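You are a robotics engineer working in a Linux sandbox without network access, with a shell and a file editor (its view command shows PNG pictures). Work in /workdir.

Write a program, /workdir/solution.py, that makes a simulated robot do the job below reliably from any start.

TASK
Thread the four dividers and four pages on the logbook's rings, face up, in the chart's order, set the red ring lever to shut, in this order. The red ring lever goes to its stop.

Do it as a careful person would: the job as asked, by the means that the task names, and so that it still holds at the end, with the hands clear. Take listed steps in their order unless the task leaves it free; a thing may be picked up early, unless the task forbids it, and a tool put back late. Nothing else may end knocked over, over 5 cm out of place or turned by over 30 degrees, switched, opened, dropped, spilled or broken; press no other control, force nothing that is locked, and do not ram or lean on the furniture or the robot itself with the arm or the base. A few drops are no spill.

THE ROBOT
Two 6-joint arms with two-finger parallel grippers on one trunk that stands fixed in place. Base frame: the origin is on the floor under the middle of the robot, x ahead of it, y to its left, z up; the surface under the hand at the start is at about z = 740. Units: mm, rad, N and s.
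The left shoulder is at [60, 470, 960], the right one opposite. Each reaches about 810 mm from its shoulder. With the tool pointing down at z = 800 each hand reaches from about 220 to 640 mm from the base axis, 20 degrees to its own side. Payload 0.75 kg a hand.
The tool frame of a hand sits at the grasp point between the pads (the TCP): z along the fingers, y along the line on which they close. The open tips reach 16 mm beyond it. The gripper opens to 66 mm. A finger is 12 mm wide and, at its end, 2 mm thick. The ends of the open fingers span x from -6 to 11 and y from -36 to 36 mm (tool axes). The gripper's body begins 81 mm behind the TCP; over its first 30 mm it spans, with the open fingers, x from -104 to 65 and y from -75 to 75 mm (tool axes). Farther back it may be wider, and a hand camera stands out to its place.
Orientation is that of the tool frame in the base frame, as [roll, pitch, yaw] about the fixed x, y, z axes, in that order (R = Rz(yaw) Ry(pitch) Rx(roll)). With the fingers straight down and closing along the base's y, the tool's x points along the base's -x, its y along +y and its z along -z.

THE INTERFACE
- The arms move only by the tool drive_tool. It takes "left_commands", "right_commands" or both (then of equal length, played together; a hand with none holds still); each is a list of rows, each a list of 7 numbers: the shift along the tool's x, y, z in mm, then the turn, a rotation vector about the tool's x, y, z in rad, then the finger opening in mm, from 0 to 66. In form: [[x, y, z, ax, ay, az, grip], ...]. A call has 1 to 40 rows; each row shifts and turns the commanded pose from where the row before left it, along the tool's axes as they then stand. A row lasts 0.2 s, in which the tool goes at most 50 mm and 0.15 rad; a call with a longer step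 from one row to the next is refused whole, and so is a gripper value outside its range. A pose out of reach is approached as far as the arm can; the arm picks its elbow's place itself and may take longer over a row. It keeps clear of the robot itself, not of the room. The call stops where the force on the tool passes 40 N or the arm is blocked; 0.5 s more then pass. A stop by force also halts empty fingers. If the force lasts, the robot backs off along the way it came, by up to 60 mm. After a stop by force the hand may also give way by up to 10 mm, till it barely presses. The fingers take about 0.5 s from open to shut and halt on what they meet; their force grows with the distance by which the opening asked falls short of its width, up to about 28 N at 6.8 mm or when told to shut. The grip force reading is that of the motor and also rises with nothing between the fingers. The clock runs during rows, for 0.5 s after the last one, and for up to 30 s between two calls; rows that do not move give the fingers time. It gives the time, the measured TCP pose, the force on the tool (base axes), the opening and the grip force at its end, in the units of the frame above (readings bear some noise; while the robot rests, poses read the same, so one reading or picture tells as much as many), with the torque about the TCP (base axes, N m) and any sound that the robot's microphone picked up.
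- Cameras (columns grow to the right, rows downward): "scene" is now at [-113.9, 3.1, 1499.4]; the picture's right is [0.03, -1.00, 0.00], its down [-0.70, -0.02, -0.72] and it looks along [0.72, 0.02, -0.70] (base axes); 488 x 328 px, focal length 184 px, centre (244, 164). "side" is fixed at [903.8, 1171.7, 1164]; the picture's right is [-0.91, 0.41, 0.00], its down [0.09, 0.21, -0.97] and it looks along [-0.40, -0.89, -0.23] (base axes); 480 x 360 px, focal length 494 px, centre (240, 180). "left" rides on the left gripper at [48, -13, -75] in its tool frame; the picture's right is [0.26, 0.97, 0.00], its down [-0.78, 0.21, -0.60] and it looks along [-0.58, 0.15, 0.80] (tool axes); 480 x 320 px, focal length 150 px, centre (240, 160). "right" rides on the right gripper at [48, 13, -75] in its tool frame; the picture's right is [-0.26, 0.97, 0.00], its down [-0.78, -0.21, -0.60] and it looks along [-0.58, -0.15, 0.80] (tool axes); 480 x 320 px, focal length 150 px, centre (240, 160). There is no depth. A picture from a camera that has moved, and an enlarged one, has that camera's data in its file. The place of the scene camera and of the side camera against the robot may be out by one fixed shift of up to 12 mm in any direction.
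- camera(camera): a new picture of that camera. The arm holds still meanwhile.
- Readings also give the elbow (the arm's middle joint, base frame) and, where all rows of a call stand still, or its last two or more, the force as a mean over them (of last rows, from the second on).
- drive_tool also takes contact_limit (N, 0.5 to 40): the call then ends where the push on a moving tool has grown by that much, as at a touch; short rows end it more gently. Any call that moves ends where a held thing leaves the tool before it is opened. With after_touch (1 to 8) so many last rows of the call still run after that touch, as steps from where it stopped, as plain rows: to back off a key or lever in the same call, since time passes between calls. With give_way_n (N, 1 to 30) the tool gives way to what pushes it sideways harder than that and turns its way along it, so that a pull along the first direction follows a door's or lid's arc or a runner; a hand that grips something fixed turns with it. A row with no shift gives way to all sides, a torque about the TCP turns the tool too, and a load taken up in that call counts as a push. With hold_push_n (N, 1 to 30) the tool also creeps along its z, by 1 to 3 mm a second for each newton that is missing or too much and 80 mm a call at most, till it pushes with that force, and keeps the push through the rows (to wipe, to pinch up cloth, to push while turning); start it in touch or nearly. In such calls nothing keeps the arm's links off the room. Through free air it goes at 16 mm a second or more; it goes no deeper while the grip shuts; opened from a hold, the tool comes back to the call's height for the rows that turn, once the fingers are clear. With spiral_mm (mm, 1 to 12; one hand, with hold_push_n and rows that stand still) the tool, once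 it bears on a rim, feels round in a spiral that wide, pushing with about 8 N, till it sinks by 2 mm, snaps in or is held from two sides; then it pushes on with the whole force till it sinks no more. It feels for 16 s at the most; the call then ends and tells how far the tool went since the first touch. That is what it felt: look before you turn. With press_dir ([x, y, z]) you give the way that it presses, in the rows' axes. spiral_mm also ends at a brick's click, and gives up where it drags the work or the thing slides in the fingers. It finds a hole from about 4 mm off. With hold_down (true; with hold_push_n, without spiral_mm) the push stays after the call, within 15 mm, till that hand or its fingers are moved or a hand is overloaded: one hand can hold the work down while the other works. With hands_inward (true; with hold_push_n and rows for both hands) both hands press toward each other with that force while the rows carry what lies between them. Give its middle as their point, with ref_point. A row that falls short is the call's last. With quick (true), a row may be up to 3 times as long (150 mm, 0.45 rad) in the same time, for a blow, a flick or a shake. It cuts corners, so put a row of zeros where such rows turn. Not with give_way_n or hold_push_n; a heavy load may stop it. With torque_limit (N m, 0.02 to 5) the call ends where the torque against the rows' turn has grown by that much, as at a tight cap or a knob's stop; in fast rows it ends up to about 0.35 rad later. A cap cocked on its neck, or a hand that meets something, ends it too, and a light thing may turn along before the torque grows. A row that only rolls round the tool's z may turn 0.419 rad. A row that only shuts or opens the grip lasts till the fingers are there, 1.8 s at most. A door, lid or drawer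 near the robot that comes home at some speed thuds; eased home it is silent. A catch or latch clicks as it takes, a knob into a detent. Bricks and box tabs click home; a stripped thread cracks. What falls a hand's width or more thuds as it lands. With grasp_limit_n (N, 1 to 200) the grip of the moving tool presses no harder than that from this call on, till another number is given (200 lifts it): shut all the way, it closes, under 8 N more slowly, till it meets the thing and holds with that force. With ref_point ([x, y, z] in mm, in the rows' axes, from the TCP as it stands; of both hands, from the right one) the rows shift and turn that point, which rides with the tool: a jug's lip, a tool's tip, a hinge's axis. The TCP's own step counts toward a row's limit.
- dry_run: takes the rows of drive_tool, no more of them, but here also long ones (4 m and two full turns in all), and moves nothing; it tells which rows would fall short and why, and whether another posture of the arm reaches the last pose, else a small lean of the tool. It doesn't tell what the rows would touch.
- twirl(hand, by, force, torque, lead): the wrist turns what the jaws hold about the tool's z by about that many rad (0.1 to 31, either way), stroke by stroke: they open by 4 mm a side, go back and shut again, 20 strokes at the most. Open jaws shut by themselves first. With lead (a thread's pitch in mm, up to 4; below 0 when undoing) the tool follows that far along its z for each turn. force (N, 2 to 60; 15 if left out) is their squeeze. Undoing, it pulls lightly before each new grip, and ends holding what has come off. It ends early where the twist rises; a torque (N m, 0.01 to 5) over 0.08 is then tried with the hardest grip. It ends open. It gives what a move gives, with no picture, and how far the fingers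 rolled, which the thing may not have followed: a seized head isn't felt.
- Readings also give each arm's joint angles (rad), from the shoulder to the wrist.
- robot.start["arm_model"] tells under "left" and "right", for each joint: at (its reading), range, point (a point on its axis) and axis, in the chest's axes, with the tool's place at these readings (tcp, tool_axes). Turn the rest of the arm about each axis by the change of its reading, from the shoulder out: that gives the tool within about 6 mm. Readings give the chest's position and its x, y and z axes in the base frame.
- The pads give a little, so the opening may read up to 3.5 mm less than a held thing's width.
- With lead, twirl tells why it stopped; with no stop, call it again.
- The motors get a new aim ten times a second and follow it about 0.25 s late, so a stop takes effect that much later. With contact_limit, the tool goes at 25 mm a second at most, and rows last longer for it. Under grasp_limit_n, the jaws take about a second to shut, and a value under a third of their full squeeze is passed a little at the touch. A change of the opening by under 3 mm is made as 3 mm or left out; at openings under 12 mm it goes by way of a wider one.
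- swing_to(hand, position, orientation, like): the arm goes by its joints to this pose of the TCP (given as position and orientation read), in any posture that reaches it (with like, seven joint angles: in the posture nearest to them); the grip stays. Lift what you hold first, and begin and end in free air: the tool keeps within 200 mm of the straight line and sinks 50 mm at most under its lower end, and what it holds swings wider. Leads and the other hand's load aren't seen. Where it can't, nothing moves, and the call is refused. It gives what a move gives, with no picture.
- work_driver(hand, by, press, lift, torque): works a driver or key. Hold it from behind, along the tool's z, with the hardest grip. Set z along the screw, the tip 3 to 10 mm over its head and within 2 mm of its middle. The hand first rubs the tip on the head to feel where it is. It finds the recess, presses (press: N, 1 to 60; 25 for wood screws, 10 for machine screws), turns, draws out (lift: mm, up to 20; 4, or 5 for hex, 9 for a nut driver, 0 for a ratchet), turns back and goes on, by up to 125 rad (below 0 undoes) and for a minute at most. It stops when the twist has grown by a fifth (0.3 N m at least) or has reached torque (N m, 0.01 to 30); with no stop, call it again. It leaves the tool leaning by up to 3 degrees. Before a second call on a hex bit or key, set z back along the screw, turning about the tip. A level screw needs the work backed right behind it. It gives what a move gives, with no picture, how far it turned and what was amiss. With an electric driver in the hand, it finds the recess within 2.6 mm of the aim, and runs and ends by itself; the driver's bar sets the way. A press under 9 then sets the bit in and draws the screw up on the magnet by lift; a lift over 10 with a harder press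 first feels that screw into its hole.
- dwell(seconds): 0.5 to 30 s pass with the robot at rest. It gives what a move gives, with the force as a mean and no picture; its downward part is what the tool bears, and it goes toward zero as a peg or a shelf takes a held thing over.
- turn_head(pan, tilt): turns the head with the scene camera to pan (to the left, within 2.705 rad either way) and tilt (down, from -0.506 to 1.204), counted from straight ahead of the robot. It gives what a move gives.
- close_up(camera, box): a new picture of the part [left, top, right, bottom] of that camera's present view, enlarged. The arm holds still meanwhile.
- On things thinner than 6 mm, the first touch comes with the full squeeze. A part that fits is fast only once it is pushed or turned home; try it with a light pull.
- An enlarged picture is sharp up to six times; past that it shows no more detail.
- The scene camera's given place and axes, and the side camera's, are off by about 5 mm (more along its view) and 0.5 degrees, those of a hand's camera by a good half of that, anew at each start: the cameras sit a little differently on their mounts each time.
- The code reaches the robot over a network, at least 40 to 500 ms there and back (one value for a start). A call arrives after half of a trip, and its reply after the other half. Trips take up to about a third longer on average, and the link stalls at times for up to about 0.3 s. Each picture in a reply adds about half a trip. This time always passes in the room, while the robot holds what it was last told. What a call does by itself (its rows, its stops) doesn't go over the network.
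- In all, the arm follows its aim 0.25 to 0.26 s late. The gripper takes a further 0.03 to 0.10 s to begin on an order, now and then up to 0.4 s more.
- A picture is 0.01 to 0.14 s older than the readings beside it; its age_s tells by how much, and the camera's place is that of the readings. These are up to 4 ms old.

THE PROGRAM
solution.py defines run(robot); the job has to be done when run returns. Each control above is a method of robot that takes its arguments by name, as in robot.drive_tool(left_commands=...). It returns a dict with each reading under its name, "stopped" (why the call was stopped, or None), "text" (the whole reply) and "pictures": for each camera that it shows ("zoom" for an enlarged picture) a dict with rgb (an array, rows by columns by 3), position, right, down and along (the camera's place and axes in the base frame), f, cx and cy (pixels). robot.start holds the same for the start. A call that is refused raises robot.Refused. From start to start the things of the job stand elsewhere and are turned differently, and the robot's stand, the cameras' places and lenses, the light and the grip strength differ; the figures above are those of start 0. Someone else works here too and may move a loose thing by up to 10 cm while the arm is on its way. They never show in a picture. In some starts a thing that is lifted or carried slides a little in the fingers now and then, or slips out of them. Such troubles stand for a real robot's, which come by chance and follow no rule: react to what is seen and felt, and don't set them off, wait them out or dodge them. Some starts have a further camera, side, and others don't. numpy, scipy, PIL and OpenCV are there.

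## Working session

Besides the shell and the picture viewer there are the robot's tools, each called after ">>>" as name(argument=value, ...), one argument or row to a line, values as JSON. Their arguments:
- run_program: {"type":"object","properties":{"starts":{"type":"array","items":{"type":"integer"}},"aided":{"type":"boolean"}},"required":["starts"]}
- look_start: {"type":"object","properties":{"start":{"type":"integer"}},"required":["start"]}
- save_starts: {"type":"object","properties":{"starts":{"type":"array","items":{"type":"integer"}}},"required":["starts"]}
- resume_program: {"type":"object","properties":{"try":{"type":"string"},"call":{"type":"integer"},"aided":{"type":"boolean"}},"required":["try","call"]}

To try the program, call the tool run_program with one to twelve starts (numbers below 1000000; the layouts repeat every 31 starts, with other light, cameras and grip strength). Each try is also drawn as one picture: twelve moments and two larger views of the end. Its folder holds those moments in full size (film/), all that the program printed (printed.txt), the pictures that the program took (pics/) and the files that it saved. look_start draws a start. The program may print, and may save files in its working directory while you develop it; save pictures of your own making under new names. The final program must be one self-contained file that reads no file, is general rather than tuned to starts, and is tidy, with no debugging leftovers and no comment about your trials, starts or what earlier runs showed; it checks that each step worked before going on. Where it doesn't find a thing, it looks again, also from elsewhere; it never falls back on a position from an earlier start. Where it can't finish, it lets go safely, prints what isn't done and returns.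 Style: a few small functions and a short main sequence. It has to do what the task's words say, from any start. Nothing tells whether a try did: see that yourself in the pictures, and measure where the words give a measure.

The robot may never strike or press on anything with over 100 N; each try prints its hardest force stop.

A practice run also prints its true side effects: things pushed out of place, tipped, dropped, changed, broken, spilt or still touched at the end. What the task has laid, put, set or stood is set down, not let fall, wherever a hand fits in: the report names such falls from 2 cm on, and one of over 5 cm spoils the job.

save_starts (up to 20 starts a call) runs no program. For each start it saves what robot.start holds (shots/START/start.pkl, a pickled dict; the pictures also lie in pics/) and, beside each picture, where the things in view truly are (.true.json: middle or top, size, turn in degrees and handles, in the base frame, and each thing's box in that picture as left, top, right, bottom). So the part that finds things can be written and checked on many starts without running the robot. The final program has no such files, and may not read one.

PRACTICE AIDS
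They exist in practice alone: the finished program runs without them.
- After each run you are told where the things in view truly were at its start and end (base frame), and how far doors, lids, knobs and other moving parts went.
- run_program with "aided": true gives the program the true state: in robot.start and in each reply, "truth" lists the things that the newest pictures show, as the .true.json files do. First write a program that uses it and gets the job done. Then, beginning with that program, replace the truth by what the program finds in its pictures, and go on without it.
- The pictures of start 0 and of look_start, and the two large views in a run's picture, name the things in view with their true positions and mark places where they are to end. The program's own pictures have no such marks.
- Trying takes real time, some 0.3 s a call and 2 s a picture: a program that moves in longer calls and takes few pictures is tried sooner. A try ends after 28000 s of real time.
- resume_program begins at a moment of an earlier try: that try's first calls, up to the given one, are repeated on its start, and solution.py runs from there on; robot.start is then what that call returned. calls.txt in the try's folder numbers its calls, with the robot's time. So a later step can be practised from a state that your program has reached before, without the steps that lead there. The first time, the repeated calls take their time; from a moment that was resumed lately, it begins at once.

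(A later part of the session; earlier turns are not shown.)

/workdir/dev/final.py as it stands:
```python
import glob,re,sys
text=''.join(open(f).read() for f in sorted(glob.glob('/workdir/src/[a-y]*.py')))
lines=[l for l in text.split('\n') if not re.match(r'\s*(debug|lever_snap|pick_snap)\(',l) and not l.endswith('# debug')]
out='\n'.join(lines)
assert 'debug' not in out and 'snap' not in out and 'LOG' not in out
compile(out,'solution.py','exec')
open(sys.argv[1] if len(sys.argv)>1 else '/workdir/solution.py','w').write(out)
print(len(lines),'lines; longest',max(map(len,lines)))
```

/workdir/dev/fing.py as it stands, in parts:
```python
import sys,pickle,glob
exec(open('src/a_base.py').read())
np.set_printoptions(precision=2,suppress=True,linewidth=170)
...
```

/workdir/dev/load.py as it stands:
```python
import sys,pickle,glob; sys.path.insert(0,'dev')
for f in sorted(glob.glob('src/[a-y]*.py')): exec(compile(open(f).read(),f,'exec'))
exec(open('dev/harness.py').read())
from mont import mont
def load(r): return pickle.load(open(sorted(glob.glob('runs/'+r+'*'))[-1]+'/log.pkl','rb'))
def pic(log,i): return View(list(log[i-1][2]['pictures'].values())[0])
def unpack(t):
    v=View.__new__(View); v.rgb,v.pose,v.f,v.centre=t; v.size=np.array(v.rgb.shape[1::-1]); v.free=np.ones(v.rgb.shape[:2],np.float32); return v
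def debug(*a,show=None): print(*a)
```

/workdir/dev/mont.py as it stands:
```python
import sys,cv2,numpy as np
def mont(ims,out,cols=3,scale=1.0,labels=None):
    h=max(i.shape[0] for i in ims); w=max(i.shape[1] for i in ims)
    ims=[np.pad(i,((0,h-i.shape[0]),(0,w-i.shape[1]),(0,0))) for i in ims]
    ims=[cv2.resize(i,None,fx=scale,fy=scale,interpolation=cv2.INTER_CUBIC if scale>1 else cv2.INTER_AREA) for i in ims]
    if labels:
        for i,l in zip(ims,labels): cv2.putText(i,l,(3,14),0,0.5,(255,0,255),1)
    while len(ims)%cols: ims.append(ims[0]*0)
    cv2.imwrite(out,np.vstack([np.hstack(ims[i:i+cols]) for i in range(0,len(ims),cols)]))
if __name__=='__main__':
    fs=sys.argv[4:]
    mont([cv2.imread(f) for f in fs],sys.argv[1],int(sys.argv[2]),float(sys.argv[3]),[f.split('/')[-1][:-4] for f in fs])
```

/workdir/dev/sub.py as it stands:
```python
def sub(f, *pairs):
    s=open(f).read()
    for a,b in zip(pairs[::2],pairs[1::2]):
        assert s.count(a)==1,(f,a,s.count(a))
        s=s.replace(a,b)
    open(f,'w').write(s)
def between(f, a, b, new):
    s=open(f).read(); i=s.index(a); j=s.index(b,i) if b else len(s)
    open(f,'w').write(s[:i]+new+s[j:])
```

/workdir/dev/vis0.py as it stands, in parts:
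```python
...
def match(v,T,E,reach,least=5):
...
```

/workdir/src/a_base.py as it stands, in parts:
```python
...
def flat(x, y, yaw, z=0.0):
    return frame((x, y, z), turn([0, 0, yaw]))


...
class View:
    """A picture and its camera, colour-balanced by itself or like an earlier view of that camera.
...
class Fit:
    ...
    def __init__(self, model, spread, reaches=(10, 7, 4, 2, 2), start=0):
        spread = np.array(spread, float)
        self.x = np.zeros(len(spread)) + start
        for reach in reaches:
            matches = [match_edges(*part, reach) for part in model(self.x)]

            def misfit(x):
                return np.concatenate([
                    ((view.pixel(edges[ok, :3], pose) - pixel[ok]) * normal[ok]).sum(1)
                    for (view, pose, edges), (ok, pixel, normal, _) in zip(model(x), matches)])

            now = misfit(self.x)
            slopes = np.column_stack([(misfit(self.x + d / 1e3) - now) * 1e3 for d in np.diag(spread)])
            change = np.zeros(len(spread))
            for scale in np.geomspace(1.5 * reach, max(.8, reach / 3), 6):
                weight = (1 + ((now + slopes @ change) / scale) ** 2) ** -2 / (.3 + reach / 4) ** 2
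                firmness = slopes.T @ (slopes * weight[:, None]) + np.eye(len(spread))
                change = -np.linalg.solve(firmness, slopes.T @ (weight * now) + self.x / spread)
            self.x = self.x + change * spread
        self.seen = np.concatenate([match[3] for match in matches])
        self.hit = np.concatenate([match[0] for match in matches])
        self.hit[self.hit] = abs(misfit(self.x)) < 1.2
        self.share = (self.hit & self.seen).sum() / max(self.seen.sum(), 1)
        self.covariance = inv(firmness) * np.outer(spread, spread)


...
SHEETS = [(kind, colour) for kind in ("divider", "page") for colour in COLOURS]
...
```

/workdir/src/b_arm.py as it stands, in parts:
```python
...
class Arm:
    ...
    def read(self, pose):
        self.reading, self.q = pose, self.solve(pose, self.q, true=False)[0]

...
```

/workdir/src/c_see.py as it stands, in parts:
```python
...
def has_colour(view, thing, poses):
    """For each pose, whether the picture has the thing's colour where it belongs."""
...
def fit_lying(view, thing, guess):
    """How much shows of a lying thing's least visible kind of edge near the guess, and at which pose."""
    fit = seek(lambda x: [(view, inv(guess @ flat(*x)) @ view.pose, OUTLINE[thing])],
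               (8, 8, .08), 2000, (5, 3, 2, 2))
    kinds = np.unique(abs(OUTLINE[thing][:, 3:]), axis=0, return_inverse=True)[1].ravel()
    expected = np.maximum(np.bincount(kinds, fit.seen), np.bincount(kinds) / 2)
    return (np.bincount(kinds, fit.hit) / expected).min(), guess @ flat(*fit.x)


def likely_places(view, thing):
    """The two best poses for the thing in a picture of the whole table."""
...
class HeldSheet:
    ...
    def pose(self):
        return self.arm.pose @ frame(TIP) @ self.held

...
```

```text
start 1004: the program ran to its end; ended at 1124 s after 573 calls; force stops 0; side effects: none; picture: runs/056_start1004/film.png
truly, at the start (base frame, mm): blue divider middle [568.0, 290.0, 786.0], turned -90.0 degrees; shut down page middle [380.0, -254.0, 762.0], its own corners [[295.0, -204.0, 761.0], [294.0, -312.0, 762.0], [465.0, -312.0, 762.0], [465.0, -204.0, 762.0]], 100% lying open; green divider middle [549.0, -403.0, 786.0], turned -92.0 degrees; cameras page middle [380.0, 436.0, 762.0], its own corners [[295.0, 486.0, 761.0], [295.0, 378.0, 761.0], [465.0, 378.0, 762.0], [465.0, 486.0, 762.0]], 100% lying open; yellow divider middle [549.0, 443.0, 786.0], turned -97.0 degrees; batteries page middle [380.0, -388.0, 762.0], its own corners [[295.0, -338.0, 761.0], [295.0, -446.0, 761.0], [465.0, -446.0, 762.0], [465.0, -338.0, 762.0]], 100% lying open; red divider middle [568.0, -250.0, 786.0], turned -90.0 degrees; start up page middle [380.0, 302.0, 762.0], its own corners [[295.0, 352.0, 761.0], [295.0, 244.0, 761.0], [465.0, 244.0, 762.0], [465.0, 352.0, 762.0]], 100% lying open; logbook binder middle [517.0, -74.0, 756.0], turned -90.0 degrees; red ring lever middle [430.0, -10.0, 751.0], turned to 45.0 degrees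 (shut 0.0, open 45.0); logbook ring bow middle [517.0, 3.0, 774.0], turned to 45.0 degrees (shut 0.0, open 45.0); logbook spine middle [517.0, 29.0, 741.0], turned to -0.0 degrees (shut 90.0, open 0.0); logbook front cover middle [517.0, 131.0, 741.0], turned to -0.0 degrees (shut 90.0, open 0.0); filing chart middle [789.0, -19.0, 873.0], turned -92.0 degrees
truly, at the end (base frame, mm): blue divider middle [512.0, -82.0, 744.0], turned -93.0 degrees; shut down page middle [511.0, -78.0, 745.0], its own corners [[428.0, -24.0, 745.0], [423.0, -132.0, 745.0], [594.0, -140.0, 745.0], [599.0, -33.0, 745.0]], 100% lying open; green divider middle [513.0, -83.0, 746.0], turned -91.0 degrees; cameras page middle [512.0, -79.0, 747.0], its own corners [[429.0, -25.0, 747.0], [425.0, -133.0, 747.0], [595.0, -140.0, 747.0], [600.0, -32.0, 747.0]], 100% lying open; yellow divider middle [512.0, -82.0, 748.0], turned -92.0 degrees; batteries page middle [511.0, -79.0, 749.0], its own corners [[428.0, -25.0, 749.0], [423.0, -133.0, 749.0], [594.0, -140.0, 749.0], [598.0, -32.0, 749.0]], 100% lying open; red divider middle [512.0, -83.0, 750.0], turned -92.0 degrees; start up page middle [511.0, -78.0, 751.0], its own corners [[427.0, -27.0, 750.0], [424.0, -134.0, 750.0], [595.0, -138.0, 750.0], [597.0, -30.0, 751.0]], 100% lying open; logbook binder middle [513.0, -71.0, 756.0], turned -90.0 degrees; red ring lever middle [435.0, -6.0, 761.0], turned to -0.0 degrees (shut 0.0, open 45.0)
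truly, parts that move: red ring lever turns from 0 (shut) to 45 (open) degrees: 45 at the start, -0 to 45 on the way, -0 at the end; logbook ring bow turns from 0 (shut) to 45 (open) degrees: 45 at the start, -0 to 45 on the way, -0 at the end; logbook spine turns from 90 (shut) to 0 (open) degrees: -0 at the start, -3 to -0 on the way, -0 at the end; logbook front cover turns from 90 (shut) to 0 (open) degrees: -0 at the start, -0 to 2.2 on the way, -0 at the end; hole punch lever turns from 0 (shut) to 16 (open) degrees: -0 at the start, -0 to -0 on the way, -0 at the end
All eight sheets are on the rings, and the rings are shut.

start 1056: the program ran to its end; ended at 896 s after 590 calls; force stops 0; side effects: none; picture: runs/056_start1056/film.png
truly, at the start (base frame, mm): blue divider middle [564.0, 280.0, 786.0], turned -93.0 degrees; shut down page middle [380.0, -254.0, 762.0], its own corners [[295.0, -204.0, 761.0], [294.0, -312.0, 762.0], [465.0, -312.0, 762.0], [465.0, -204.0, 762.0]], 100% lying open; green divider middle [549.0, -411.0, 786.0], turned -92.0 degrees; cameras page middle [380.0, 436.0, 762.0], its own corners [[295.0, 486.0, 761.0], [295.0, 378.0, 761.0], [465.0, 378.0, 762.0], [465.0, 486.0, 762.0]], 100% lying open; yellow divider middle [566.0, 442.0, 786.0], turned -94.0 degrees; batteries page middle [380.0, -388.0, 762.0], its own corners [[295.0, -338.0, 761.0], [295.0, -446.0, 761.0], [465.0, -446.0, 762.0], [465.0, -338.0, 762.0]], 100% lying open; red divider middle [560.0, -251.0, 786.0], turned -90.0 degrees; start up page middle [380.0, 302.0, 762.0], its own corners [[295.0, 352.0, 761.0], [295.0, 244.0, 761.0], [465.0, 244.0, 762.0], [465.0, 352.0, 762.0]], 100% lying open; logbook binder middle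 [459.0, -68.0, 756.0], turned -94.0 degrees; red ring lever middle [377.0, 1.0, 751.0], turned to 45.0 degrees (shut 0.0, open 45.0); logbook ring bow middle [464.0, 9.0, 774.0], turned to 45.0 degrees (shut 0.0, open 45.0); logbook front cover middle [472.0, 137.0, 741.0], turned to -0.0 degrees (shut 90.0, open 0.0); logbook spine middle [466.0, 35.0, 741.0], turned to -0.0 degrees (shut 90.0, open 0.0)
truly, at the end (base frame, mm): blue divider middle [456.0, -79.0, 744.0], turned -94.0 degrees; shut down page middle [455.0, -73.0, 745.0], its own corners [[374.0, -16.0, 745.0], [365.0, -123.0, 745.0], [535.0, -138.0, 745.0], [544.0, -30.0, 745.0]], 100% lying open; green divider middle [457.0, -79.0, 746.0], turned -94.0 degrees; cameras page middle [455.0, -73.0, 747.0], its own corners [[374.0, -16.0, 747.0], [365.0, -124.0, 747.0], [535.0, -138.0, 747.0], [544.0, -31.0, 747.0]], 100% lying open; yellow divider middle [456.0, -79.0, 748.0], turned -94.0 degrees; batteries page middle [455.0, -73.0, 749.0], its own corners [[373.0, -17.0, 749.0], [366.0, -125.0, 749.0], [537.0, -136.0, 749.0], [544.0, -28.0, 749.0]], 100% lying open; red divider middle [455.0, -79.0, 750.0], turned -94.0 degrees; start up page middle [456.0, -75.0, 751.0], its own corners [[375.0, -18.0, 751.0], [366.0, -126.0, 750.0], [537.0, -139.0, 750.0], [545.0, -31.0, 751.0]], 100% lying open; logbook binder middle [458.0, -66.0, 756.0], turned -94.0 degrees; red ring lever middle [384.0, 3.0, 761.0], turned to -0.0 degrees (shut 0.0, open 45.0)
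truly, parts that move: red ring lever turns from 0 (shut) to 45 (open) degrees: 45 at the start, -0 to 45 on the way, -0 at the end; logbook ring bow turns from 0 (shut) to 45 (open) degrees: 45 at the start, -0 to 45 on the way, -0 at the end; logbook front cover turns from 90 (shut) to 0 (open) degrees: -0 at the start, -0 to 0.6 on the way, -0 at the end; logbook spine turns from 90 (shut) to 0 (open) degrees: -0 at the start, -0.8 to -0 on the way, -0 at the end; hole punch lever turns from 0 (shut) to 16 (open) degrees: -0 at the start, -0 to -0 on the way, -0 at the end
All eight sheets are on the rings, and the rings are shut.

start 1099: the program ran to its end; ended at 1211 s after 671 calls; force stops 0; side effects: none; picture: runs/056_start1099/film.png
truly, at the start (base frame, mm): blue divider middle [558.0, 288.0, 786.0], turned -91.0 degrees; shut down page middle [380.0, -254.0, 762.0], its own corners [[294.0, -204.0, 761.0], [294.0, -312.0, 762.0], [465.0, -312.0, 762.0], [465.0, -204.0, 762.0]], 100% lying open; green divider middle [562.0, -423.0, 786.0], turned -86.0 degrees; cameras page middle [380.0, 436.0, 762.0], its own corners [[295.0, 486.0, 761.0], [295.0, 378.0, 761.0], [466.0, 378.0, 762.0], [466.0, 486.0, 762.0]], 100% lying open; yellow divider middle [558.0, 444.0, 786.0], turned -88.0 degrees; batteries page middle [380.0, -388.0, 762.0], its own corners [[294.0, -338.0, 761.0], [294.0, -446.0, 761.0], [465.0, -446.0, 762.0], [465.0, -338.0, 762.0]], 100% lying open; red divider middle [540.0, -250.0, 786.0], turned -90.0 degrees; start up page middle [380.0, 302.0, 762.0], its own corners [[295.0, 352.0, 761.0], [295.0, 244.0, 761.0], [466.0, 244.0, 762.0], [466.0, 352.0, 762.0]], 100% lying open; logbook binder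 middle [458.0, -71.0, 756.0], turned -100.0 degrees; red ring lever middle [383.0, 7.0, 751.0], turned to 45.0 degrees (shut 0.0, open 45.0); logbook ring bow middle [471.0, 5.0, 774.0], turned to 45.0 degrees (shut 0.0, open 45.0); logbook front cover middle [493.0, 132.0, 741.0], turned to -0.0 degrees (shut 90.0, open 0.0); logbook spine middle [476.0, 31.0, 741.0], turned to -0.0 degrees (shut 90.0, open 0.0)
truly, at the end (base frame, mm): blue divider middle [470.0, -76.0, 744.0], turned -100.0 degrees; shut down page middle [466.0, -73.0, 745.0], its own corners [[392.0, -7.0, 745.0], [371.0, -113.0, 745.0], [538.0, -147.0, 745.0], [560.0, -41.0, 745.0]], 100% lying open; green divider middle [468.0, -78.0, 746.0], turned -101.0 degrees; cameras page middle [466.0, -73.0, 747.0], its own corners [[392.0, -8.0, 747.0], [371.0, -114.0, 747.0], [539.0, -147.0, 747.0], [560.0, -41.0, 747.0]], 100% lying open; yellow divider middle [468.0, -76.0, 748.0], turned -99.0 degrees; batteries page middle [466.0, -74.0, 749.0], its own corners [[392.0, -8.0, 749.0], [372.0, -114.0, 749.0], [539.0, -147.0, 748.0], [560.0, -41.0, 749.0]], 100% lying open; red divider middle [467.0, -76.0, 750.0], turned -99.0 degrees; start up page middle [468.0, -72.0, 751.0], its own corners [[392.0, -9.0, 751.0], [374.0, -115.0, 750.0], [543.0, -143.0, 751.0], [560.0, -37.0, 749.0]], 100% lying open; logbook binder middle [469.0, -65.0, 756.0], turned -100.0 degrees; red ring lever middle [403.0, 12.0, 761.0], turned to -0.0 degrees (shut 0.0, open 45.0)
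truly, parts that move: red ring lever turns from 0 (shut) to 45 (open) degrees: 45 at the start, -0 to 45 on the way, -0 at the end; logbook ring bow turns from 0 (shut) to 45 (open) degrees: 45 at the start, -0 to 45 on the way, -0 at the end; logbook front cover turns from 90 (shut) to 0 (open) degrees: -0 at the start, -0 to 0.2 on the way, -0 at the end; logbook spine turns from 90 (shut) to 0 (open) degrees: -0 at the start, -0.3 to -0 on the way, -0 at the end; hole punch lever turns from 0 (shut) to 16 (open) degrees: -0 at the start, -0 to -0 on the way, -0 at the end
624 STOPPED stopped in row 4 (right hand): the held thing left the tool; the commanded pose is now the measured one
A step was broken off, because the right arm was stopped: stopped in row 4 (right hand): the held thing left the tool; the commanded pose is now the measured one
All eight sheets are on the rings, and the rings are shut.

start 1018: the program ran to its end; ended at 1047 s after 674 calls; force stops 0; side effects: none; picture: runs/056_start1018/film.png
truly, at the start (base frame, mm): blue divider middle [554.0, 263.0, 786.0], turned -91.0 degrees; shut down page middle [380.0, -254.0, 762.0], its own corners [[295.0, -204.0, 761.0], [294.0, -312.0, 762.0], [465.0, -312.0, 762.0], [465.0, -204.0, 762.0]], 100% lying open; green divider middle [555.0, -408.0, 786.0], turned -85.0 degrees; cameras page middle [380.0, 436.0, 762.0], its own corners [[295.0, 486.0, 761.0], [295.0, 378.0, 761.0], [465.0, 378.0, 762.0], [465.0, 486.0, 762.0]], 100% lying open; yellow divider middle [541.0, 449.0, 786.0], turned -86.0 degrees; batteries page middle [380.0, -388.0, 762.0], its own corners [[295.0, -338.0, 761.0], [295.0, -446.0, 761.0], [465.0, -446.0, 762.0], [465.0, -338.0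, 762.0]], 100% lying open; red divider middle [568.0, -250.0, 786.0], turned -90.0 degrees; start up page middle [380.0, 302.0, 762.0], its own corners [[295.0, 352.0, 761.0], [295.0, 244.0, 761.0], [465.0, 244.0, 762.0], [465.0, 352.0, 762.0]], 100% lying open; logbook binder middle [510.0, -69.0, 756.0], turned -107.0 degrees; logbook ring bow middle [532.0, 5.0, 774.0], turned to 45.0 degrees (shut 0.0, open 45.0); logbook front cover middle [570.0, 128.0, 741.0], turned to -0.0 degrees (shut 90.0, open 0.0); logbook spine middle [540.0, 30.0, 741.0], turned to -0.0 degrees (shut 90.0, open 0.0)
truly, at the end (base frame, mm): blue divider middle [502.0, -79.0, 744.0], turned -109.0 degrees; shut down page middle [504.0, -74.0, 745.0], its own corners [[441.0, 2.0, 745.0], [404.0, -99.0, 745.0], [564.0, -159.0, 745.0], [602.0, -57.0, 745.0]], 100% lying open; green divider middle [505.0, -80.0, 746.0], turned -109.0 degrees; cameras page middle [504.0, -74.0, 747.0], its own corners [[441.0, 2.0, 747.0], [404.0, -100.0, 747.0], [564.0, -158.0, 747.0], [601.0, -57.0, 747.0]], 100% lying open; yellow divider middle [503.0, -79.0, 748.0], turned -108.0 degrees; batteries page middle [505.0, -74.0, 749.0], its own corners [[441.0, 2.0, 749.0], [404.0, -100.0, 749.0], [565.0, -158.0, 749.0], [602.0, -56.0, 749.0]], 100% lying open; red divider middle [505.0, -78.0, 750.0], turned -109.0 degrees; start up page middle [506.0, -76.0, 751.0], its own corners [[442.0, -1.0, 752.0], [406.0, -103.0, 750.0], [568.0, -159.0, 750.0], [603.0, -57.0, 751.0]], 100% lying open; logbook binder middle [509.0, -68.0, 756.0], turned -108.0 degrees; red ring lever middle [454.0, 18.0, 761.0], turned to -0.0 degrees (shut 0.0, open 45.0)
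truly, parts that move: logbook ring bow turns from 0 (shut) to 45 (open) degrees: 45 at the start, 0 to 45 on the way, -0 at the end; logbook front cover turns from 90 (shut) to 0 (open) degrees: -0 at the start, -0 to 0.2 on the way, -0 at the end; logbook spine turns from 90 (shut) to 0 (open) degrees: -0 at the start, -0.3 to 0.4 on the way, -0 at the end; red ring lever turns from 0 (shut) to 45 (open) degrees: 45 at the start, 0 to 45 on the way, -0 at the end; hole punch lever turns from 0 (shut) to 16 (open) degrees: -0 at the start, -0 to -0 on the way, -0 at the end
A step was broken off, because the red page is not to be seen
A step was broken off, because the red page is not to be seen
All eight sheets are on the rings, and the rings are shut.

start 1055: the program ran to its end; ended at 1006 s after 543 calls; force stops 0; side effects: none; picture: runs/056_start1055/film.png
truly, at the start (base frame, mm): blue divider middle [564.0, 289.0, 786.0], turned -91.0 degrees; shut down page middle [380.0, -254.0, 762.0], its own corners [[295.0, -204.0, 761.0], [294.0, -312.0, 762.0], [465.0, -312.0, 762.0], [465.0, -204.0, 762.0]], 100% lying open; green divider middle [547.0, -414.0, 786.0], turned -90.0 degrees; cameras page middle [380.0, 436.0, 762.0], its own corners [[295.0, 486.0, 761.0], [295.0, 378.0, 761.0], [465.0, 378.0, 762.0], [465.0, 486.0, 762.0]], 100% lying open; yellow divider middle [547.0, 438.0, 786.0], turned -87.0 degrees; batteries page middle [380.0, -388.0, 762.0], its own corners [[295.0, -338.0, 761.0], [295.0, -446.0, 761.0], [465.0, -446.0, 762.0], [465.0, -338.0, 762.0]], 100% lying open; red divider middle [568.0, -250.0, 786.0], turned -90.0 degrees; start up page middle [380.0, 302.0, 762.0], its own corners [[295.0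, 352.0, 761.0], [295.0, 244.0, 761.0], [465.0, 244.0, 762.0], [465.0, 352.0, 762.0]], 100% lying open; logbook binder middle [458.0, -73.0, 756.0], turned -97.0 degrees; red ring lever middle [380.0, 1.0, 751.0], turned to 45.0 degrees (shut 0.0, open 45.0); logbook ring bow middle [467.0, 4.0, 774.0], turned to 45.0 degrees (shut 0.0, open 45.0); logbook front cover middle [482.0, 131.0, 741.0], turned to -0.0 degrees (shut 90.0, open 0.0); logbook spine middle [470.0, 30.0, 741.0], turned to -0.0 degrees (shut 90.0, open 0.0)
truly, at the end (base frame, mm): blue divider middle [455.0, -81.0, 744.0], turned -98.0 degrees; shut down page middle [456.0, -77.0, 745.0], its own corners [[376.0, -19.0, 745.0], [366.0, -127.0, 745.0], [536.0, -142.0, 745.0], [546.0, -35.0, 745.0]], 100% lying open; green divider middle [455.0, -82.0, 746.0], turned -97.0 degrees; cameras page middle [455.0, -76.0, 747.0], its own corners [[376.0, -16.0, 747.0], [363.0, -123.0, 747.0], [533.0, -143.0, 747.0], [546.0, -36.0, 747.0]], 100% lying open; yellow divider middle [454.0, -82.0, 748.0], turned -97.0 degrees; batteries page middle [455.0, -76.0, 749.0], its own corners [[376.0, -17.0, 749.0], [364.0, -124.0, 749.0], [534.0, -143.0, 749.0], [546.0, -35.0, 749.0]], 100% lying open; red divider middle [456.0, -82.0, 750.0], turned -97.0 degrees; start up page middle [453.0, -78.0, 751.0], its own corners [[375.0, -16.0, 751.0], [360.0, -123.0, 750.0], [530.0, -147.0, 750.0], [545.0, -40.0, 751.0]], 100% lying open; logbook binder middle [456.0, -69.0, 756.0], turned -97.0 degrees; red ring lever middle [385.0, 4.0, 761.0], turned to -0.0 degrees (shut 0.0, open 45.0)
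truly, parts that move: red ring lever turns from 0 (shut) to 45 (open) degrees: 45 at the start, -0 to 45 on the way, -0 at the end; logbook ring bow turns from 0 (shut) to 45 (open) degrees: 45 at the start, -0 to 45 on the way, -0 at the end; logbook front cover turns from 90 (shut) to 0 (open) degrees: -0 at the start, -0 to -0 on the way, -0 at the end; logbook spine turns from 90 (shut) to 0 (open) degrees: -0 at the start, -0 to -0 on the way, -0 at the end; hole punch lever turns from 0 (shut) to 16 (open) degrees: -0 at the start, -0 to -0 on the way, -0 at the end
All eight sheets are on the rings, and the rings are shut.
```

```bash
cd /workdir; python3 dev/final.py; cp solution.py old/final_c.py; awk '$1>=560' runs/056_start1099/dbg.txt | grep -v rims | cut -c1-170; echo; grep -n -B14 TROUBLE runs/056_start1018/dbg.txt | cut -c1-120 | head -50
```

```text
1151 lines; longest 115
560 watch 190
562 check ('binder', 'white') 0.86 [ 0. -0. -0.]
563 fix left [ 0.9  0.8 -1.1 -0.1  0.1 -0.1] 0.6 92 125
565 fix right [ 0.5 -1.   0.4 -0.2 -0.  -0.1] 1.2 139 149
567 binder [-0.  -0.  -0.   0.6  0.5 -1.3] 0.92
567 sheet [-1.5  2.1  2.   0.5 -0.3 -0.  -2.1 -3.  -4.2 -0.   3.   5.6] 0.86
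567 holes [-5.3 -1.4 48.9 -5.9 -4.9 45. ]
567 pitch 23
571 binder [ 0.  -0.   0.   0.6  0.7 -1.4] 0.91
571 sheet [-0.7 -1.9 -1.3 -0.4 -0.  -0.   0.1 -0.2  0.5 -0.5  0.3  2.2] 0.91
571 holes [-0.5  0.  11.1 -0.5 -0.6  9.8]
576 binder [-0.   0.  -0.   0.7  0.4 -1.2] 0.9
576 sheet [ 0.3  0.3  0.2  0.3  0.3 -0.2  0.1  0.1 -0.5  0.   0.   0.2] 0.85
576 holes [-1.8  3.7  3.4 -1.9  3.9  2.7]
581 binder [-0.  -0.   0.   0.7  0.6 -1.4] 0.89
581 sheet [ 0.  -0.2  0.   0.1  0.  -0.  -0.   0.   0.  -0.1  0.   0.5] 0.85
581 holes [-2.7  5.   2.4 -2.8  5.4  2.2]
586 binder [-0.  -0.   0.   0.5  0.5 -1.2] 0.89
586 sheet [-0.2  0.4  0.1 -0.2 -0.1  0.  -0.1  0.   0.   0.2 -0.1 -0.8] 0.88
586 holes [-0.2  3.1  1.9 -0.3  3.1  2. ]
589 binder [ 0.   0.   0.   0.5  0.5 -1.2] 0.89
589 sheet [ 0.3  0.2  0.   1.5 -0.1  0.2 -2.1 -0.6  0.7  0.3  1.   2.3] 0.88
589 holes [  0.4  -1.  -10.8   0.1  -0.7 -11.8]
589 HOLES ('page', 'red') 0 [  0.4  -1.  -10.8   0.1  -0.7 -11.8] -16
592 binder [-0.  -0.   0.   0.5  0.5 -1.2] 0.89
592 sheet [ 0.2 -1.4 -7.9  0.7  1.3  0.6 -0.4  1.6  2.3  4.2 -3.4 -5.3] 0.86
592 holes [  0.3  -0.4 -14.9   0.1   1.2 -16.5]
592 LOOSE [  0.3  -0.4 -14.9   0.1   1.2 -16.5] True
592 pitch 39
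592 lay [ -0. -93.  13.]
598 check ('binder', 'white') 0.96 [-0. -0. -0.]
599 check ('page', 'red') 0.88 [-0.5 -1.3 -0.6]
600 check ('binder', 'white') 0.96 [0. 0. 0.]
601 lever pitch 52 right 0
603 fix right [-0.9 -1.  -0.6  0.   0.1  0.3] 0.8 218 227
605 fix right [-0.6  0.1  1.8 -0.3  0.  -0.1] 1.8 162 190
605 target 0.85 [-0.1 -0.  -0. ]
624 TROUBLE the right arm was stopped: stopped in row 4 (right hand): the held thing left the tool; the commanded pose is now the measured one
632 check ('binder', 'white') 1.0 [ 4.6 -0.4 -0.2]
633 red 1.0
634 check ('binder', 'white') 0.99 [-0. -0. -0.]
635 lever pitch 52 left 0
637 fix left [-2.1  0.7 -2.3 -0.2  0.1  0.1] 1.0 213 219
639 fix left [ 0.4  0.3  1.4 -0.2  0.1  0. ] 1.0 190 194
639 target 0.98 [-0.  0. -0.]
670 check ('binder', 'white') 0.97 [5.9 6.  0.1]
671 red 0.0

1-3 empty 0.0
2-5 empty 0.0
3-10 check ('divider', 'red') 0.88 [ 0.3 -0.3  0.1]
4-11 check ('divider', 'yellow') 0.66 [-0.4  0.4  0.1]
5-12 check ('divider', 'green') 0.88 [0.4 0.1 0.1]
6-13 check ('divider', 'blue') 0.58 [0.3 0.  0. ]
7-14 check ('page', 'red') 0.22 [ 0.1 -0.3 -0. ]
8-15 check ('page', 'red') 0.22 [ 0.1 -0.3 -0. ]
9-19 check ('page', 'red') 0.22 [ 0.1 -0.2  0. ]
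10-20 check ('page', 'red') 0.22 [ 0.1 -0.2 -0. ]
11-24 check ('page', 'red') 0.28 [ 2.7 -0.   0.1]
12-25 check ('page', 'red') 0.28 [ 2.8 -0.   0.1]
13-29 check ('page', 'red') 0.25 [-1.9  1.1 -0. ]
14-30 check ('page', 'red') 0.28 [-1.8  1.1 -0.1]
15:30 TROUBLE the red page is not to be seen
16-37 empty 0.0
17-39 empty 0.0
18-44 check ('divider', 'red') 0.88 [ 0.3 -0.3  0.1]
19-45 check ('divider', 'yellow') 0.61 [-0.1  0.3 -0.1]
20-46 check ('divider', 'green') 0.88 [0.5 0.1 0.1]
21-47 check ('divider', 'blue') 0.53 [0.1 0.  0.1]
22-48 check ('page', 'red') 0.28 [ 0.2 -0.2 -0.1]
23-49 check ('page', 'red') 0.28 [ 0.1 -0.2 -0.2]
24-53 check ('page', 'red') 0.28 [ 0.1 -0.2 -0.1]
25-54 check ('page', 'red') 0.25 [ 0.  -0.2 -0.1]
26-58 check ('page', 'red') 0.22 [ 2.9 -0.1  0.1]
27-59 check ('page', 'red') 0.22 [ 2.9 -0.1  0. ]
28-63 check ('page', 'red') 0.25 [-1.3  1.  -0.1]
29-64 check ('page', 'red') 0.28 [-1.6  1.  -0. ]
30:64 TROUBLE the red page is not to be seen
```

```bash
cd /workdir; grep survey runs/056_start1018/dbg.txt; for d in runs/04[5-9]* runs/05*; do [ -f $d/dbg.txt ] && echo -n "$(grep check $d/dbg.txt | head -8 | awk '{print $5}' | sort -n | head -1) "; done; echo; cat dev/levtrack.py; python3 - <<'E'
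exec(open('dev/load.py').read())
st,log=load('056_start1099')
for i in range(605,668):
    n,k,r=log[i-1]
    if n=='drive_tool':
        s='left' if 'left_commands' in k else 'right'
        print(i,s[0],len(k[s+'_commands']),k[s+'_commands'][-1][-1],r[s+'_position'],r[s+'_width'],r[s+'_gripper_force'],r[s+'_force'])
    else: print(i,n)
E
```

```text
95 survey [-1.5 -2.   0.5 -0.3  0.2 -0.2] 0.9594594594594594
96 survey [-1.5 -2.3  0.2 -0.3  0.2 -0.2] 0.9635593220338983
0.67 0.5 0.6 0.5 0.5 0.8 0.32 0.59 0.88 0.5 0.5 0.0 0.88 0.73 0.86 0.88 0.32 0.88 0.5 0.5 0.22 0.86 0.31 0.38 0.5 0.61 0.45 0.88 0.82 0.72 
exec(open('dev/load.py').read())
for run in sorted(glob.glob('runs/'+sys.argv[1]+'*')):
    try: L=[l.split() for l in open(run+'/dbg.txt') if ' lever pitch' in l]
    except OSError: continue
    if not L: continue
    T=[t for t in pickle.load(open(run+'/track.pkl','rb')) if t[0]>int(L[0][0]) and t[1]==L[0][4]]
    out=[]
    for n,side,pose,op,err,places in T[1:]:
        out.append(','.join(f'{v:.1f}' for v in put(inv(places[BINDER])@pose,TIP)-(-94.5,32,7.5)))
        if op==0: break
    print(run[5:],*L[0][3:],' | '.join(out))
605 camera
606 r 22 30.0 [350.0, 15.3, 788.2] 29.9 0.1 [-1.0, -4.0, 0.1]
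607 r 6 30.0 [347.2, 17.7, 788.0] 29.9 0.0 [0.6, 3.5, -1.7]
608 r 4 30.0 [346.2, 15.4, 784.5] 29.9 0.1 [-0.4, -2.9, -1.1]
609 r 8 30.0 [358.9, 15.5, 781.2] 29.9 0.1 [1.6, 4.1, -1.4]
610 r 5 30.0 [356.0, 13.2, 779.4] 29.9 0.0 [-1.1, -4.7, -0.6]
611 r 5 30.0 [356.2, 14.1, 779.7] 29.9 0.1 [-0.4, -2.6, 0.4]
612 r 8 30.0 [367.0, 14.8, 779.8] 29.9 0.2 [1.0, 2.1, -0.3]
613 r 6 30.0 [364.2, 12.3, 774.6] 29.9 0.1 [0.8, 1.7, -1.6]
614 r 5 30.0 [363.5, 12.4, 772.7] 29.9 0.2 [1.7, 5.6, -2.4]
615 r 8 30.0 [373.5, 13.0, 773.5] 29.9 0.0 [0.1, 1.0, 1.2]
616 r 5 30.0 [370.8, 11.2, 771.0] 29.9 0.2 [-2.0, -5.4, 0.7]
617 r 5 30.0 [372.7, 14.8, 773.5] 29.9 0.0 [-0.5, 0.1, -0.9]
618 r 2 0.0 [372.8, 14.4, 773.5] 17.1 33.1 [-1.1, -1.6, -0.2]
619 camera
620 r 10 0.0 [374.7, 10.7, 772.9] 17.1 32.6 [0.9, 3.4, -1.9]
621 r 4 0.0 [374.9, 10.4, 772.6] 17.1 33.4 [-1.6, -4.9, -1.6]
622 camera
623 r 9 0.0 [380.2, 6.2, 774.0] 16.8 33.7 [-0.8, -1.3, -1.4]
624 r 4 0.0 [382.6, 13.7, 780.1] 0.0 25.9 [1.6, 5.0, -0.8]
625 l 4 66.0 [337.8, 476.7, 1074.3] 66.1 0.0 [-4.0, 0.6, -3.8]
626 l 1 66.0 [336.1, 475.0, 1042.5] 66.1 0.2 [3.5, 0.6, 1.6]
627 swing_to
628 r 2 30.0 [382.5, 13.3, 779.3] 29.9 0.0 [3.0, 4.5, -0.7]
629 r 13 30.0 [371.1, 10.9, 933.7] 29.9 0.0 [0.4, -0.4, -2.3]
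630 r 16 66.0 [336.7, -469.8, 1040.9] 66.1 0.0 [4.6, 0.0, 1.5]
631 swing_to
632 close_up
633 close_up
634 close_up
635 dry_run
636 l 18 30.0 [379.1, 23.7, 831.7] 29.9 0.1 [-2.5, 4.4, 2.4]
637 camera
638 l 2 30.0 [379.9, 19.5, 796.1] 29.9 0.0 [0.6, -0.3, 1.9]
639 camera
640 l 19 30.0 [356.2, 22.1, 779.0] 29.9 0.1 [0.1, -0.3, 0.8]
641 l 6 30.0 [354.2, 22.2, 778.1] 29.9 0.1 [-0.7, 2.9, 1.3]
642 l 6 30.0 [355.1, 20.0, 781.0] 29.9 0.0 [-0.2, 3.0, 1.5]
643 l 9 30.0 [367.2, 22.8, 767.6] 29.9 0.1 [0.8, -0.5, 0.1]
644 l 9 30.0 [363.2, 18.5, 769.2] 29.9 0.0 [-0.3, -0.3, -0.8]
645 l 7 30.0 [364.8, 19.7, 769.7] 29.9 0.0 [1.2, -3.2, -1.1]
646 l 8 30.0 [373.7, 21.4, 764.2] 29.9 0.0 [0.0, -0.3, -1.0]
647 l 8 30.0 [371.5, 16.3, 767.3] 29.9 0.1 [0.0, -1.9, -0.6]
648 l 5 30.0 [374.2, 20.1, 765.7] 29.9 0.0 [0.5, -2.7, -0.9]
649 l 8 30.0 [380.7, 16.1, 763.2] 29.9 0.1 [-0.4, 3.0, 0.8]
650 l 5 30.0 [378.3, 13.2, 764.9] 29.9 0.1 [-0.2, 1.8, -0.2]
651 l 5 30.0 [381.3, 15.4, 765.2] 29.9 0.0 [0.2, 0.4, 0.5]
652 l 2 0.0 [381.2, 15.0, 765.0] 17.1 33.7 [0.3, -1.4, 3.0]
653 camera
654 l 14 0.0 [382.7, 15.8, 766.1] 17.1 33.4 [3.0, -4.4, -0.6]
655 l 4 0.0 [382.9, 16.7, 766.1] 17.1 33.2 [2.0, -3.2, -1.8]
656 camera
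657 l 11 0.0 [386.8, 16.5, 769.5] 17.1 33.1 [0.6, -0.7, -2.2]
658 l 4 0.0 [386.4, 16.3, 769.8] 17.1 33.1 [2.0, -4.3, -1.1]
659 camera
660 l 9 0.0 [392.1, 14.0, 775.3] 17.1 33.4 [3.8, -4.1, -1.6]
661 l 4 0.0 [392.2, 13.2, 776.8] 17.1 33.0 [-3.6, 6.7, -2.4]
662 camera
663 l 12 0.0 [399.6, 11.4, 778.3] 17.1 32.9 [7.1, -7.9, 2.4]
664 l 4 0.0 [399.1, 11.7, 778.3] 17.1 33.2 [5.5, -7.2, 2.1]
665 camera
666 l 2 30.0 [399.1, 11.6, 778.3] 29.9 0.0 [0.2, -1.3, 0.1]
667 l 8 30.0 [399.7, 13.5, 793.2] 29.9 0.1 [4.0, -3.8, -1.2]
```

View /workdir/runs/056_start1018/fit014_check_0.jpg

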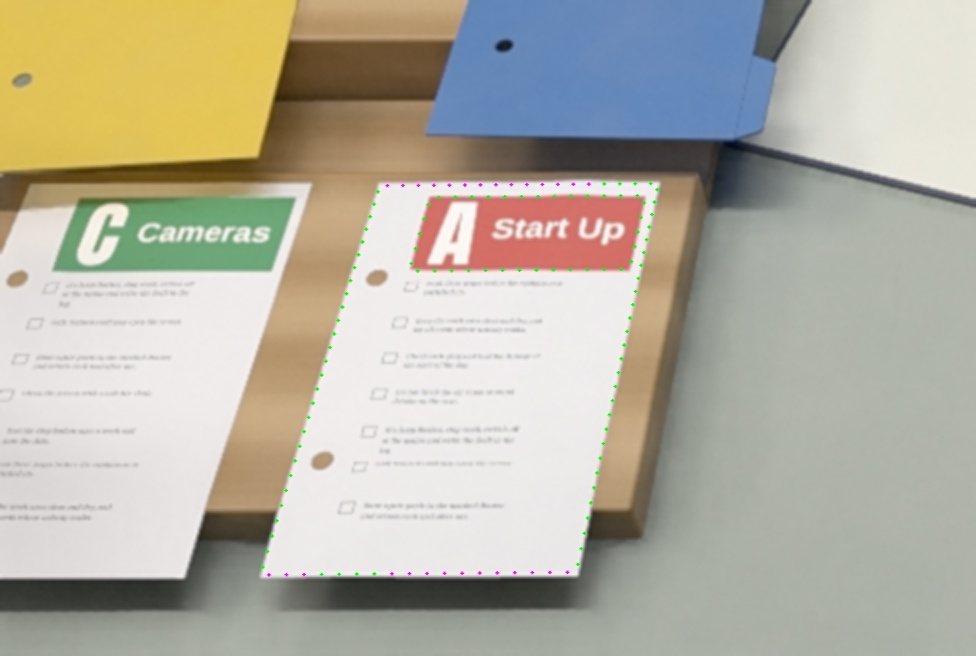

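```bash
cd /workdir; python3 - <<'E'
exec(open('dev/sub.py').read())
sub('src/a_base.py','''        self.hit = np.concatenate([match[0] for match in matches])
        self.hit[self.hit] = abs(misfit(self.x)) < 1.2
''','''        self.near = np.concatenate([match[0] for match in matches])
        self.hit = self.near.copy()
        self.hit[self.near] = abs(misfit(self.x)) < 1.2
''')
sub('src/c_see.py','''    """How much shows of a lying thing's least visible kind of edge near the guess, and at which pose."""''',
'''    """How well a lying thing's outline fits near the guess, with no kind of edge missing, and its pose."""''',
'''    return (np.bincount(kinds, fit.hit) / expected).min(), guess @ flat(*fit.x)''',
'''    return min(fit.share, *np.bincount(kinds, fit.near) / expected), guess @ flat(*fit.x)''')
E
cat > dev/t_surv.py <<'E'
exec(open('/workdir/dev/load.py').read())
def debug(*a,**k): pass
for run in sorted(glob.glob('runs/04[5-9]*/log.pkl')+glob.glob('runs/05*/log.pkl'))[int(sys.argv[1])::2]:
    st,log=pickle.load(open(run,'rb')); d=run[:-7]
    L=[l for l in open(d+'dbg.txt')]; ends=[int(l.split()[0]) for l in L if ' survey ' in l]
    if not ends: continue
    whole=View([r for n,k,r in log if n=='camera'][0]['pictures']['scene'])
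    P=lambda i: View(log[i-1][2]['pictures']['zoom'],whole)
    over=P([i+1 for i,l in enumerate(log) if l[0]=='close_up'][0])
    out=[]
    for th in SHEETS:
        i=[int(l.split()[0]) for l in L if f'check {th}' in l and int(l.split()[0])<=ends[0]][-1]
        v=P(i); res=[]
        for g in likely_places(over,th):
            s,p=fit_lying(v,th,g); res.append(f'{s:.2f}'+('' if has_colour(v,th,[p]).all() else 'c'))
            if s>.3: break
        out.append('/'.join(res))
    print(d[5:],*out,flush=True)
E
export OPENBLAS_NUM_THREADS=1; (python3 dev/t_surv.py 0 > /tmp/s0 & python3 dev/t_surv.py 1 > /tmp/s1; wait); cat /tmp/s0 /tmp/s1
python3 - <<'E'
exec(open('dev/load.py').read())
ims=[];lab=[]
st,log=load('056_start1099')
for i in (619,622): ims.append(list(log[i-1][2]['pictures'].values())[0]['rgb'][20:200,130:370,::-1].copy()); lab.append(f'1099 {i}')
for r in ('056_start1004','056_start1056'):
    st,log=load(r); I=[i for i,l in enumerate(log) if l[0]=='camera'][-5:-3]
    for i in I: ims.append(list(log[i][2]['pictures'].values())[0]['rgb'][20:200,130:370,::-1].copy()); lab.append(f'{r} {i+1}')
mont([ims[i] for i in (0,2,4,1,3,5)],'/tmp/a.png',3,2,[lab[i] for i in (0,2,4,1,3,5)])
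E
```

```text
046_start10/ 0.89 0.89 0.88 0.88 0.91 0.96 0.98 0.94
046_start29/ 0.79 0.80 0.79 0.83 1.00 0.92 0.98 0.95
046_start43/ 0.85 0.88 0.70 0.89 1.00 0.91 0.99 0.98
046_start52/ 0.47 0.52 0.49 0.48 0.48 0.48 0.50 0.48
048_start245496/ 0.88 0.89 0.88 0.88 0.98 1.00 1.00 0.97
048_start519454/ 0.51 0.50 0.55 0.50 0.50 0.84 0.50 0.75
048_start731159/ 0.88 0.89 0.88 0.88 0.97 0.97 1.00 0.97
048_start777041/ 0.88 0.88 0.88 0.88 1.00 1.00 0.97 0.96
048_start856999/ 0.50 0.49 0.47 0.49 0.50 0.50 0.50 0.50
056_start1003/ 0.50 0.50 0.50 0.50 0.50 0.50 0.50 0.50
056_start1018/ 0.88 0.78 0.88 0.76 0.81 0.92 0.77 0.91
056_start1055/ 0.73 0.74 0.72 0.72 0.81 0.87 0.91 0.80
056_start1094/ 0.67 0.88 0.51 0.89 0.98 0.87 0.98 0.94
056_start1104/ 0.51 0.50 0.61 0.51 0.50 0.84 0.50 0.58
056_start1111/ 0.88 0.88 0.89 0.88 0.97 1.00 0.98 1.00
046_start1266/ 0.51 0.50 0.51 0.50 0.61 0.83 0.50 0.67
046_start3/ 0.62 0.89 0.50 0.86 0.98 0.86 0.98 0.91
046_start47/ 0.89 0.88 0.88 0.88 0.98 0.93 0.98 1.00
046_start57/ 0.82 0.82 0.69 0.88 0.99 0.95 0.94 0.99
048_start350418/ 0.68 0.59 0.62 0.74 0.84 0.85 0.84 0.87
048_start743774/ 0.88 0.83 0.88 0.88 1.00 0.97 0.98 0.95
048_start804191/ 0.88 0.88 0.88 0.88 0.98 0.98 0.99 1.00
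048_start953405/ 0.89 0.89 0.89 0.88 1.00 0.98 1.00 1.00
056_start1004/ 0.88 0.70 0.88 0.84 0.98 0.92 0.94 0.95
056_start1020/ 0.89 0.89 0.88 0.88 0.97 0.96 0.98 0.98
056_start1056/ 0.48 0.48 0.49 0.49 0.50 0.46 0.50 0.50
056_start1099/ 0.78 0.62 0.85 0.86 1.00 0.93 0.96 0.96
056_start1106/ 0.88 0.88 0.88 0.88 0.97 0.98 0.98 0.99
056_start551752/ 0.88 0.88 0.88 0.88 0.98 0.98 0.91 0.95
```

View /tmp/a.png

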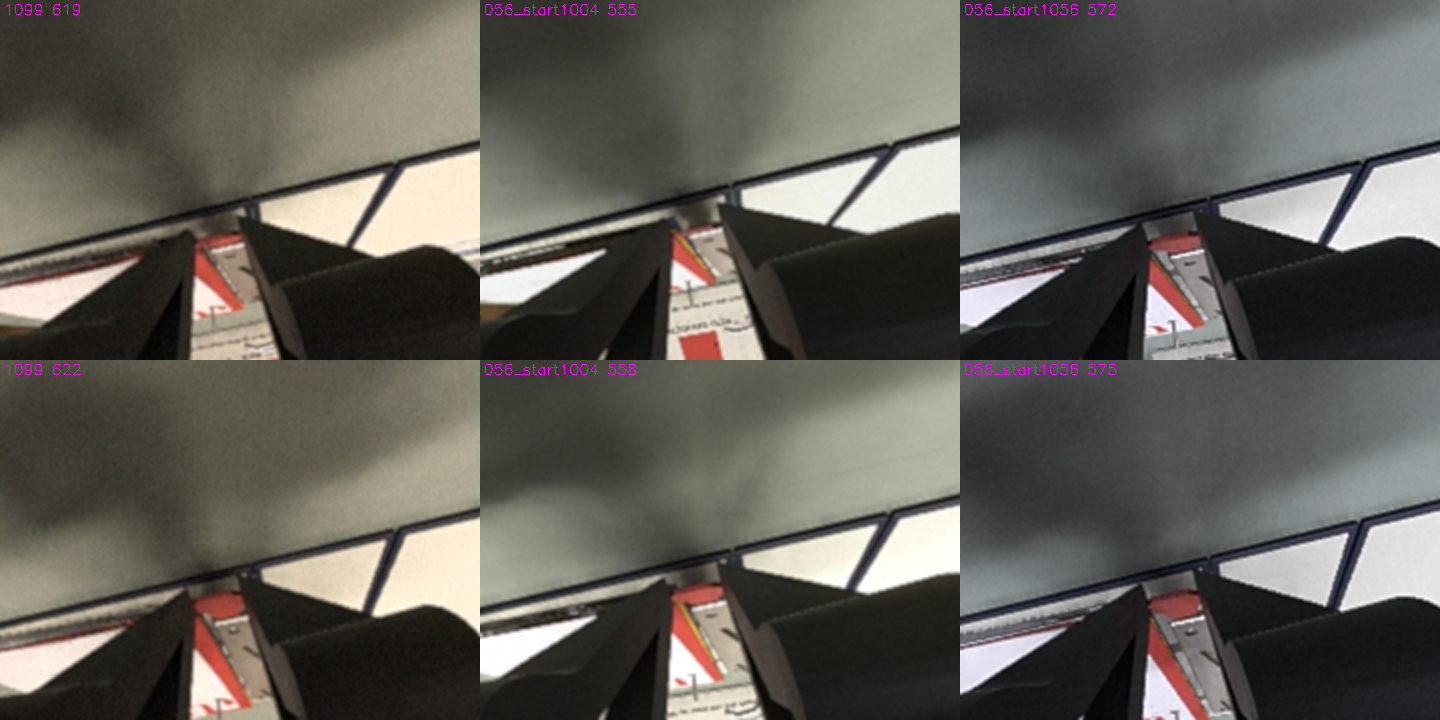

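```bash
cd /workdir; python3 dev/final.py; cp solution.py old/final_d.py; grep -n -i -E "debug|snap|truth|open\(|imwrite|pickle" solution.py; for s in 932514 38964 130573 342321 102600 371671 590589 392749 828926 259917 101713 662171; do ls -d runs/*_start$s shots/$s 2>/dev/null; done
```

```text
1152 lines; longest 115
```

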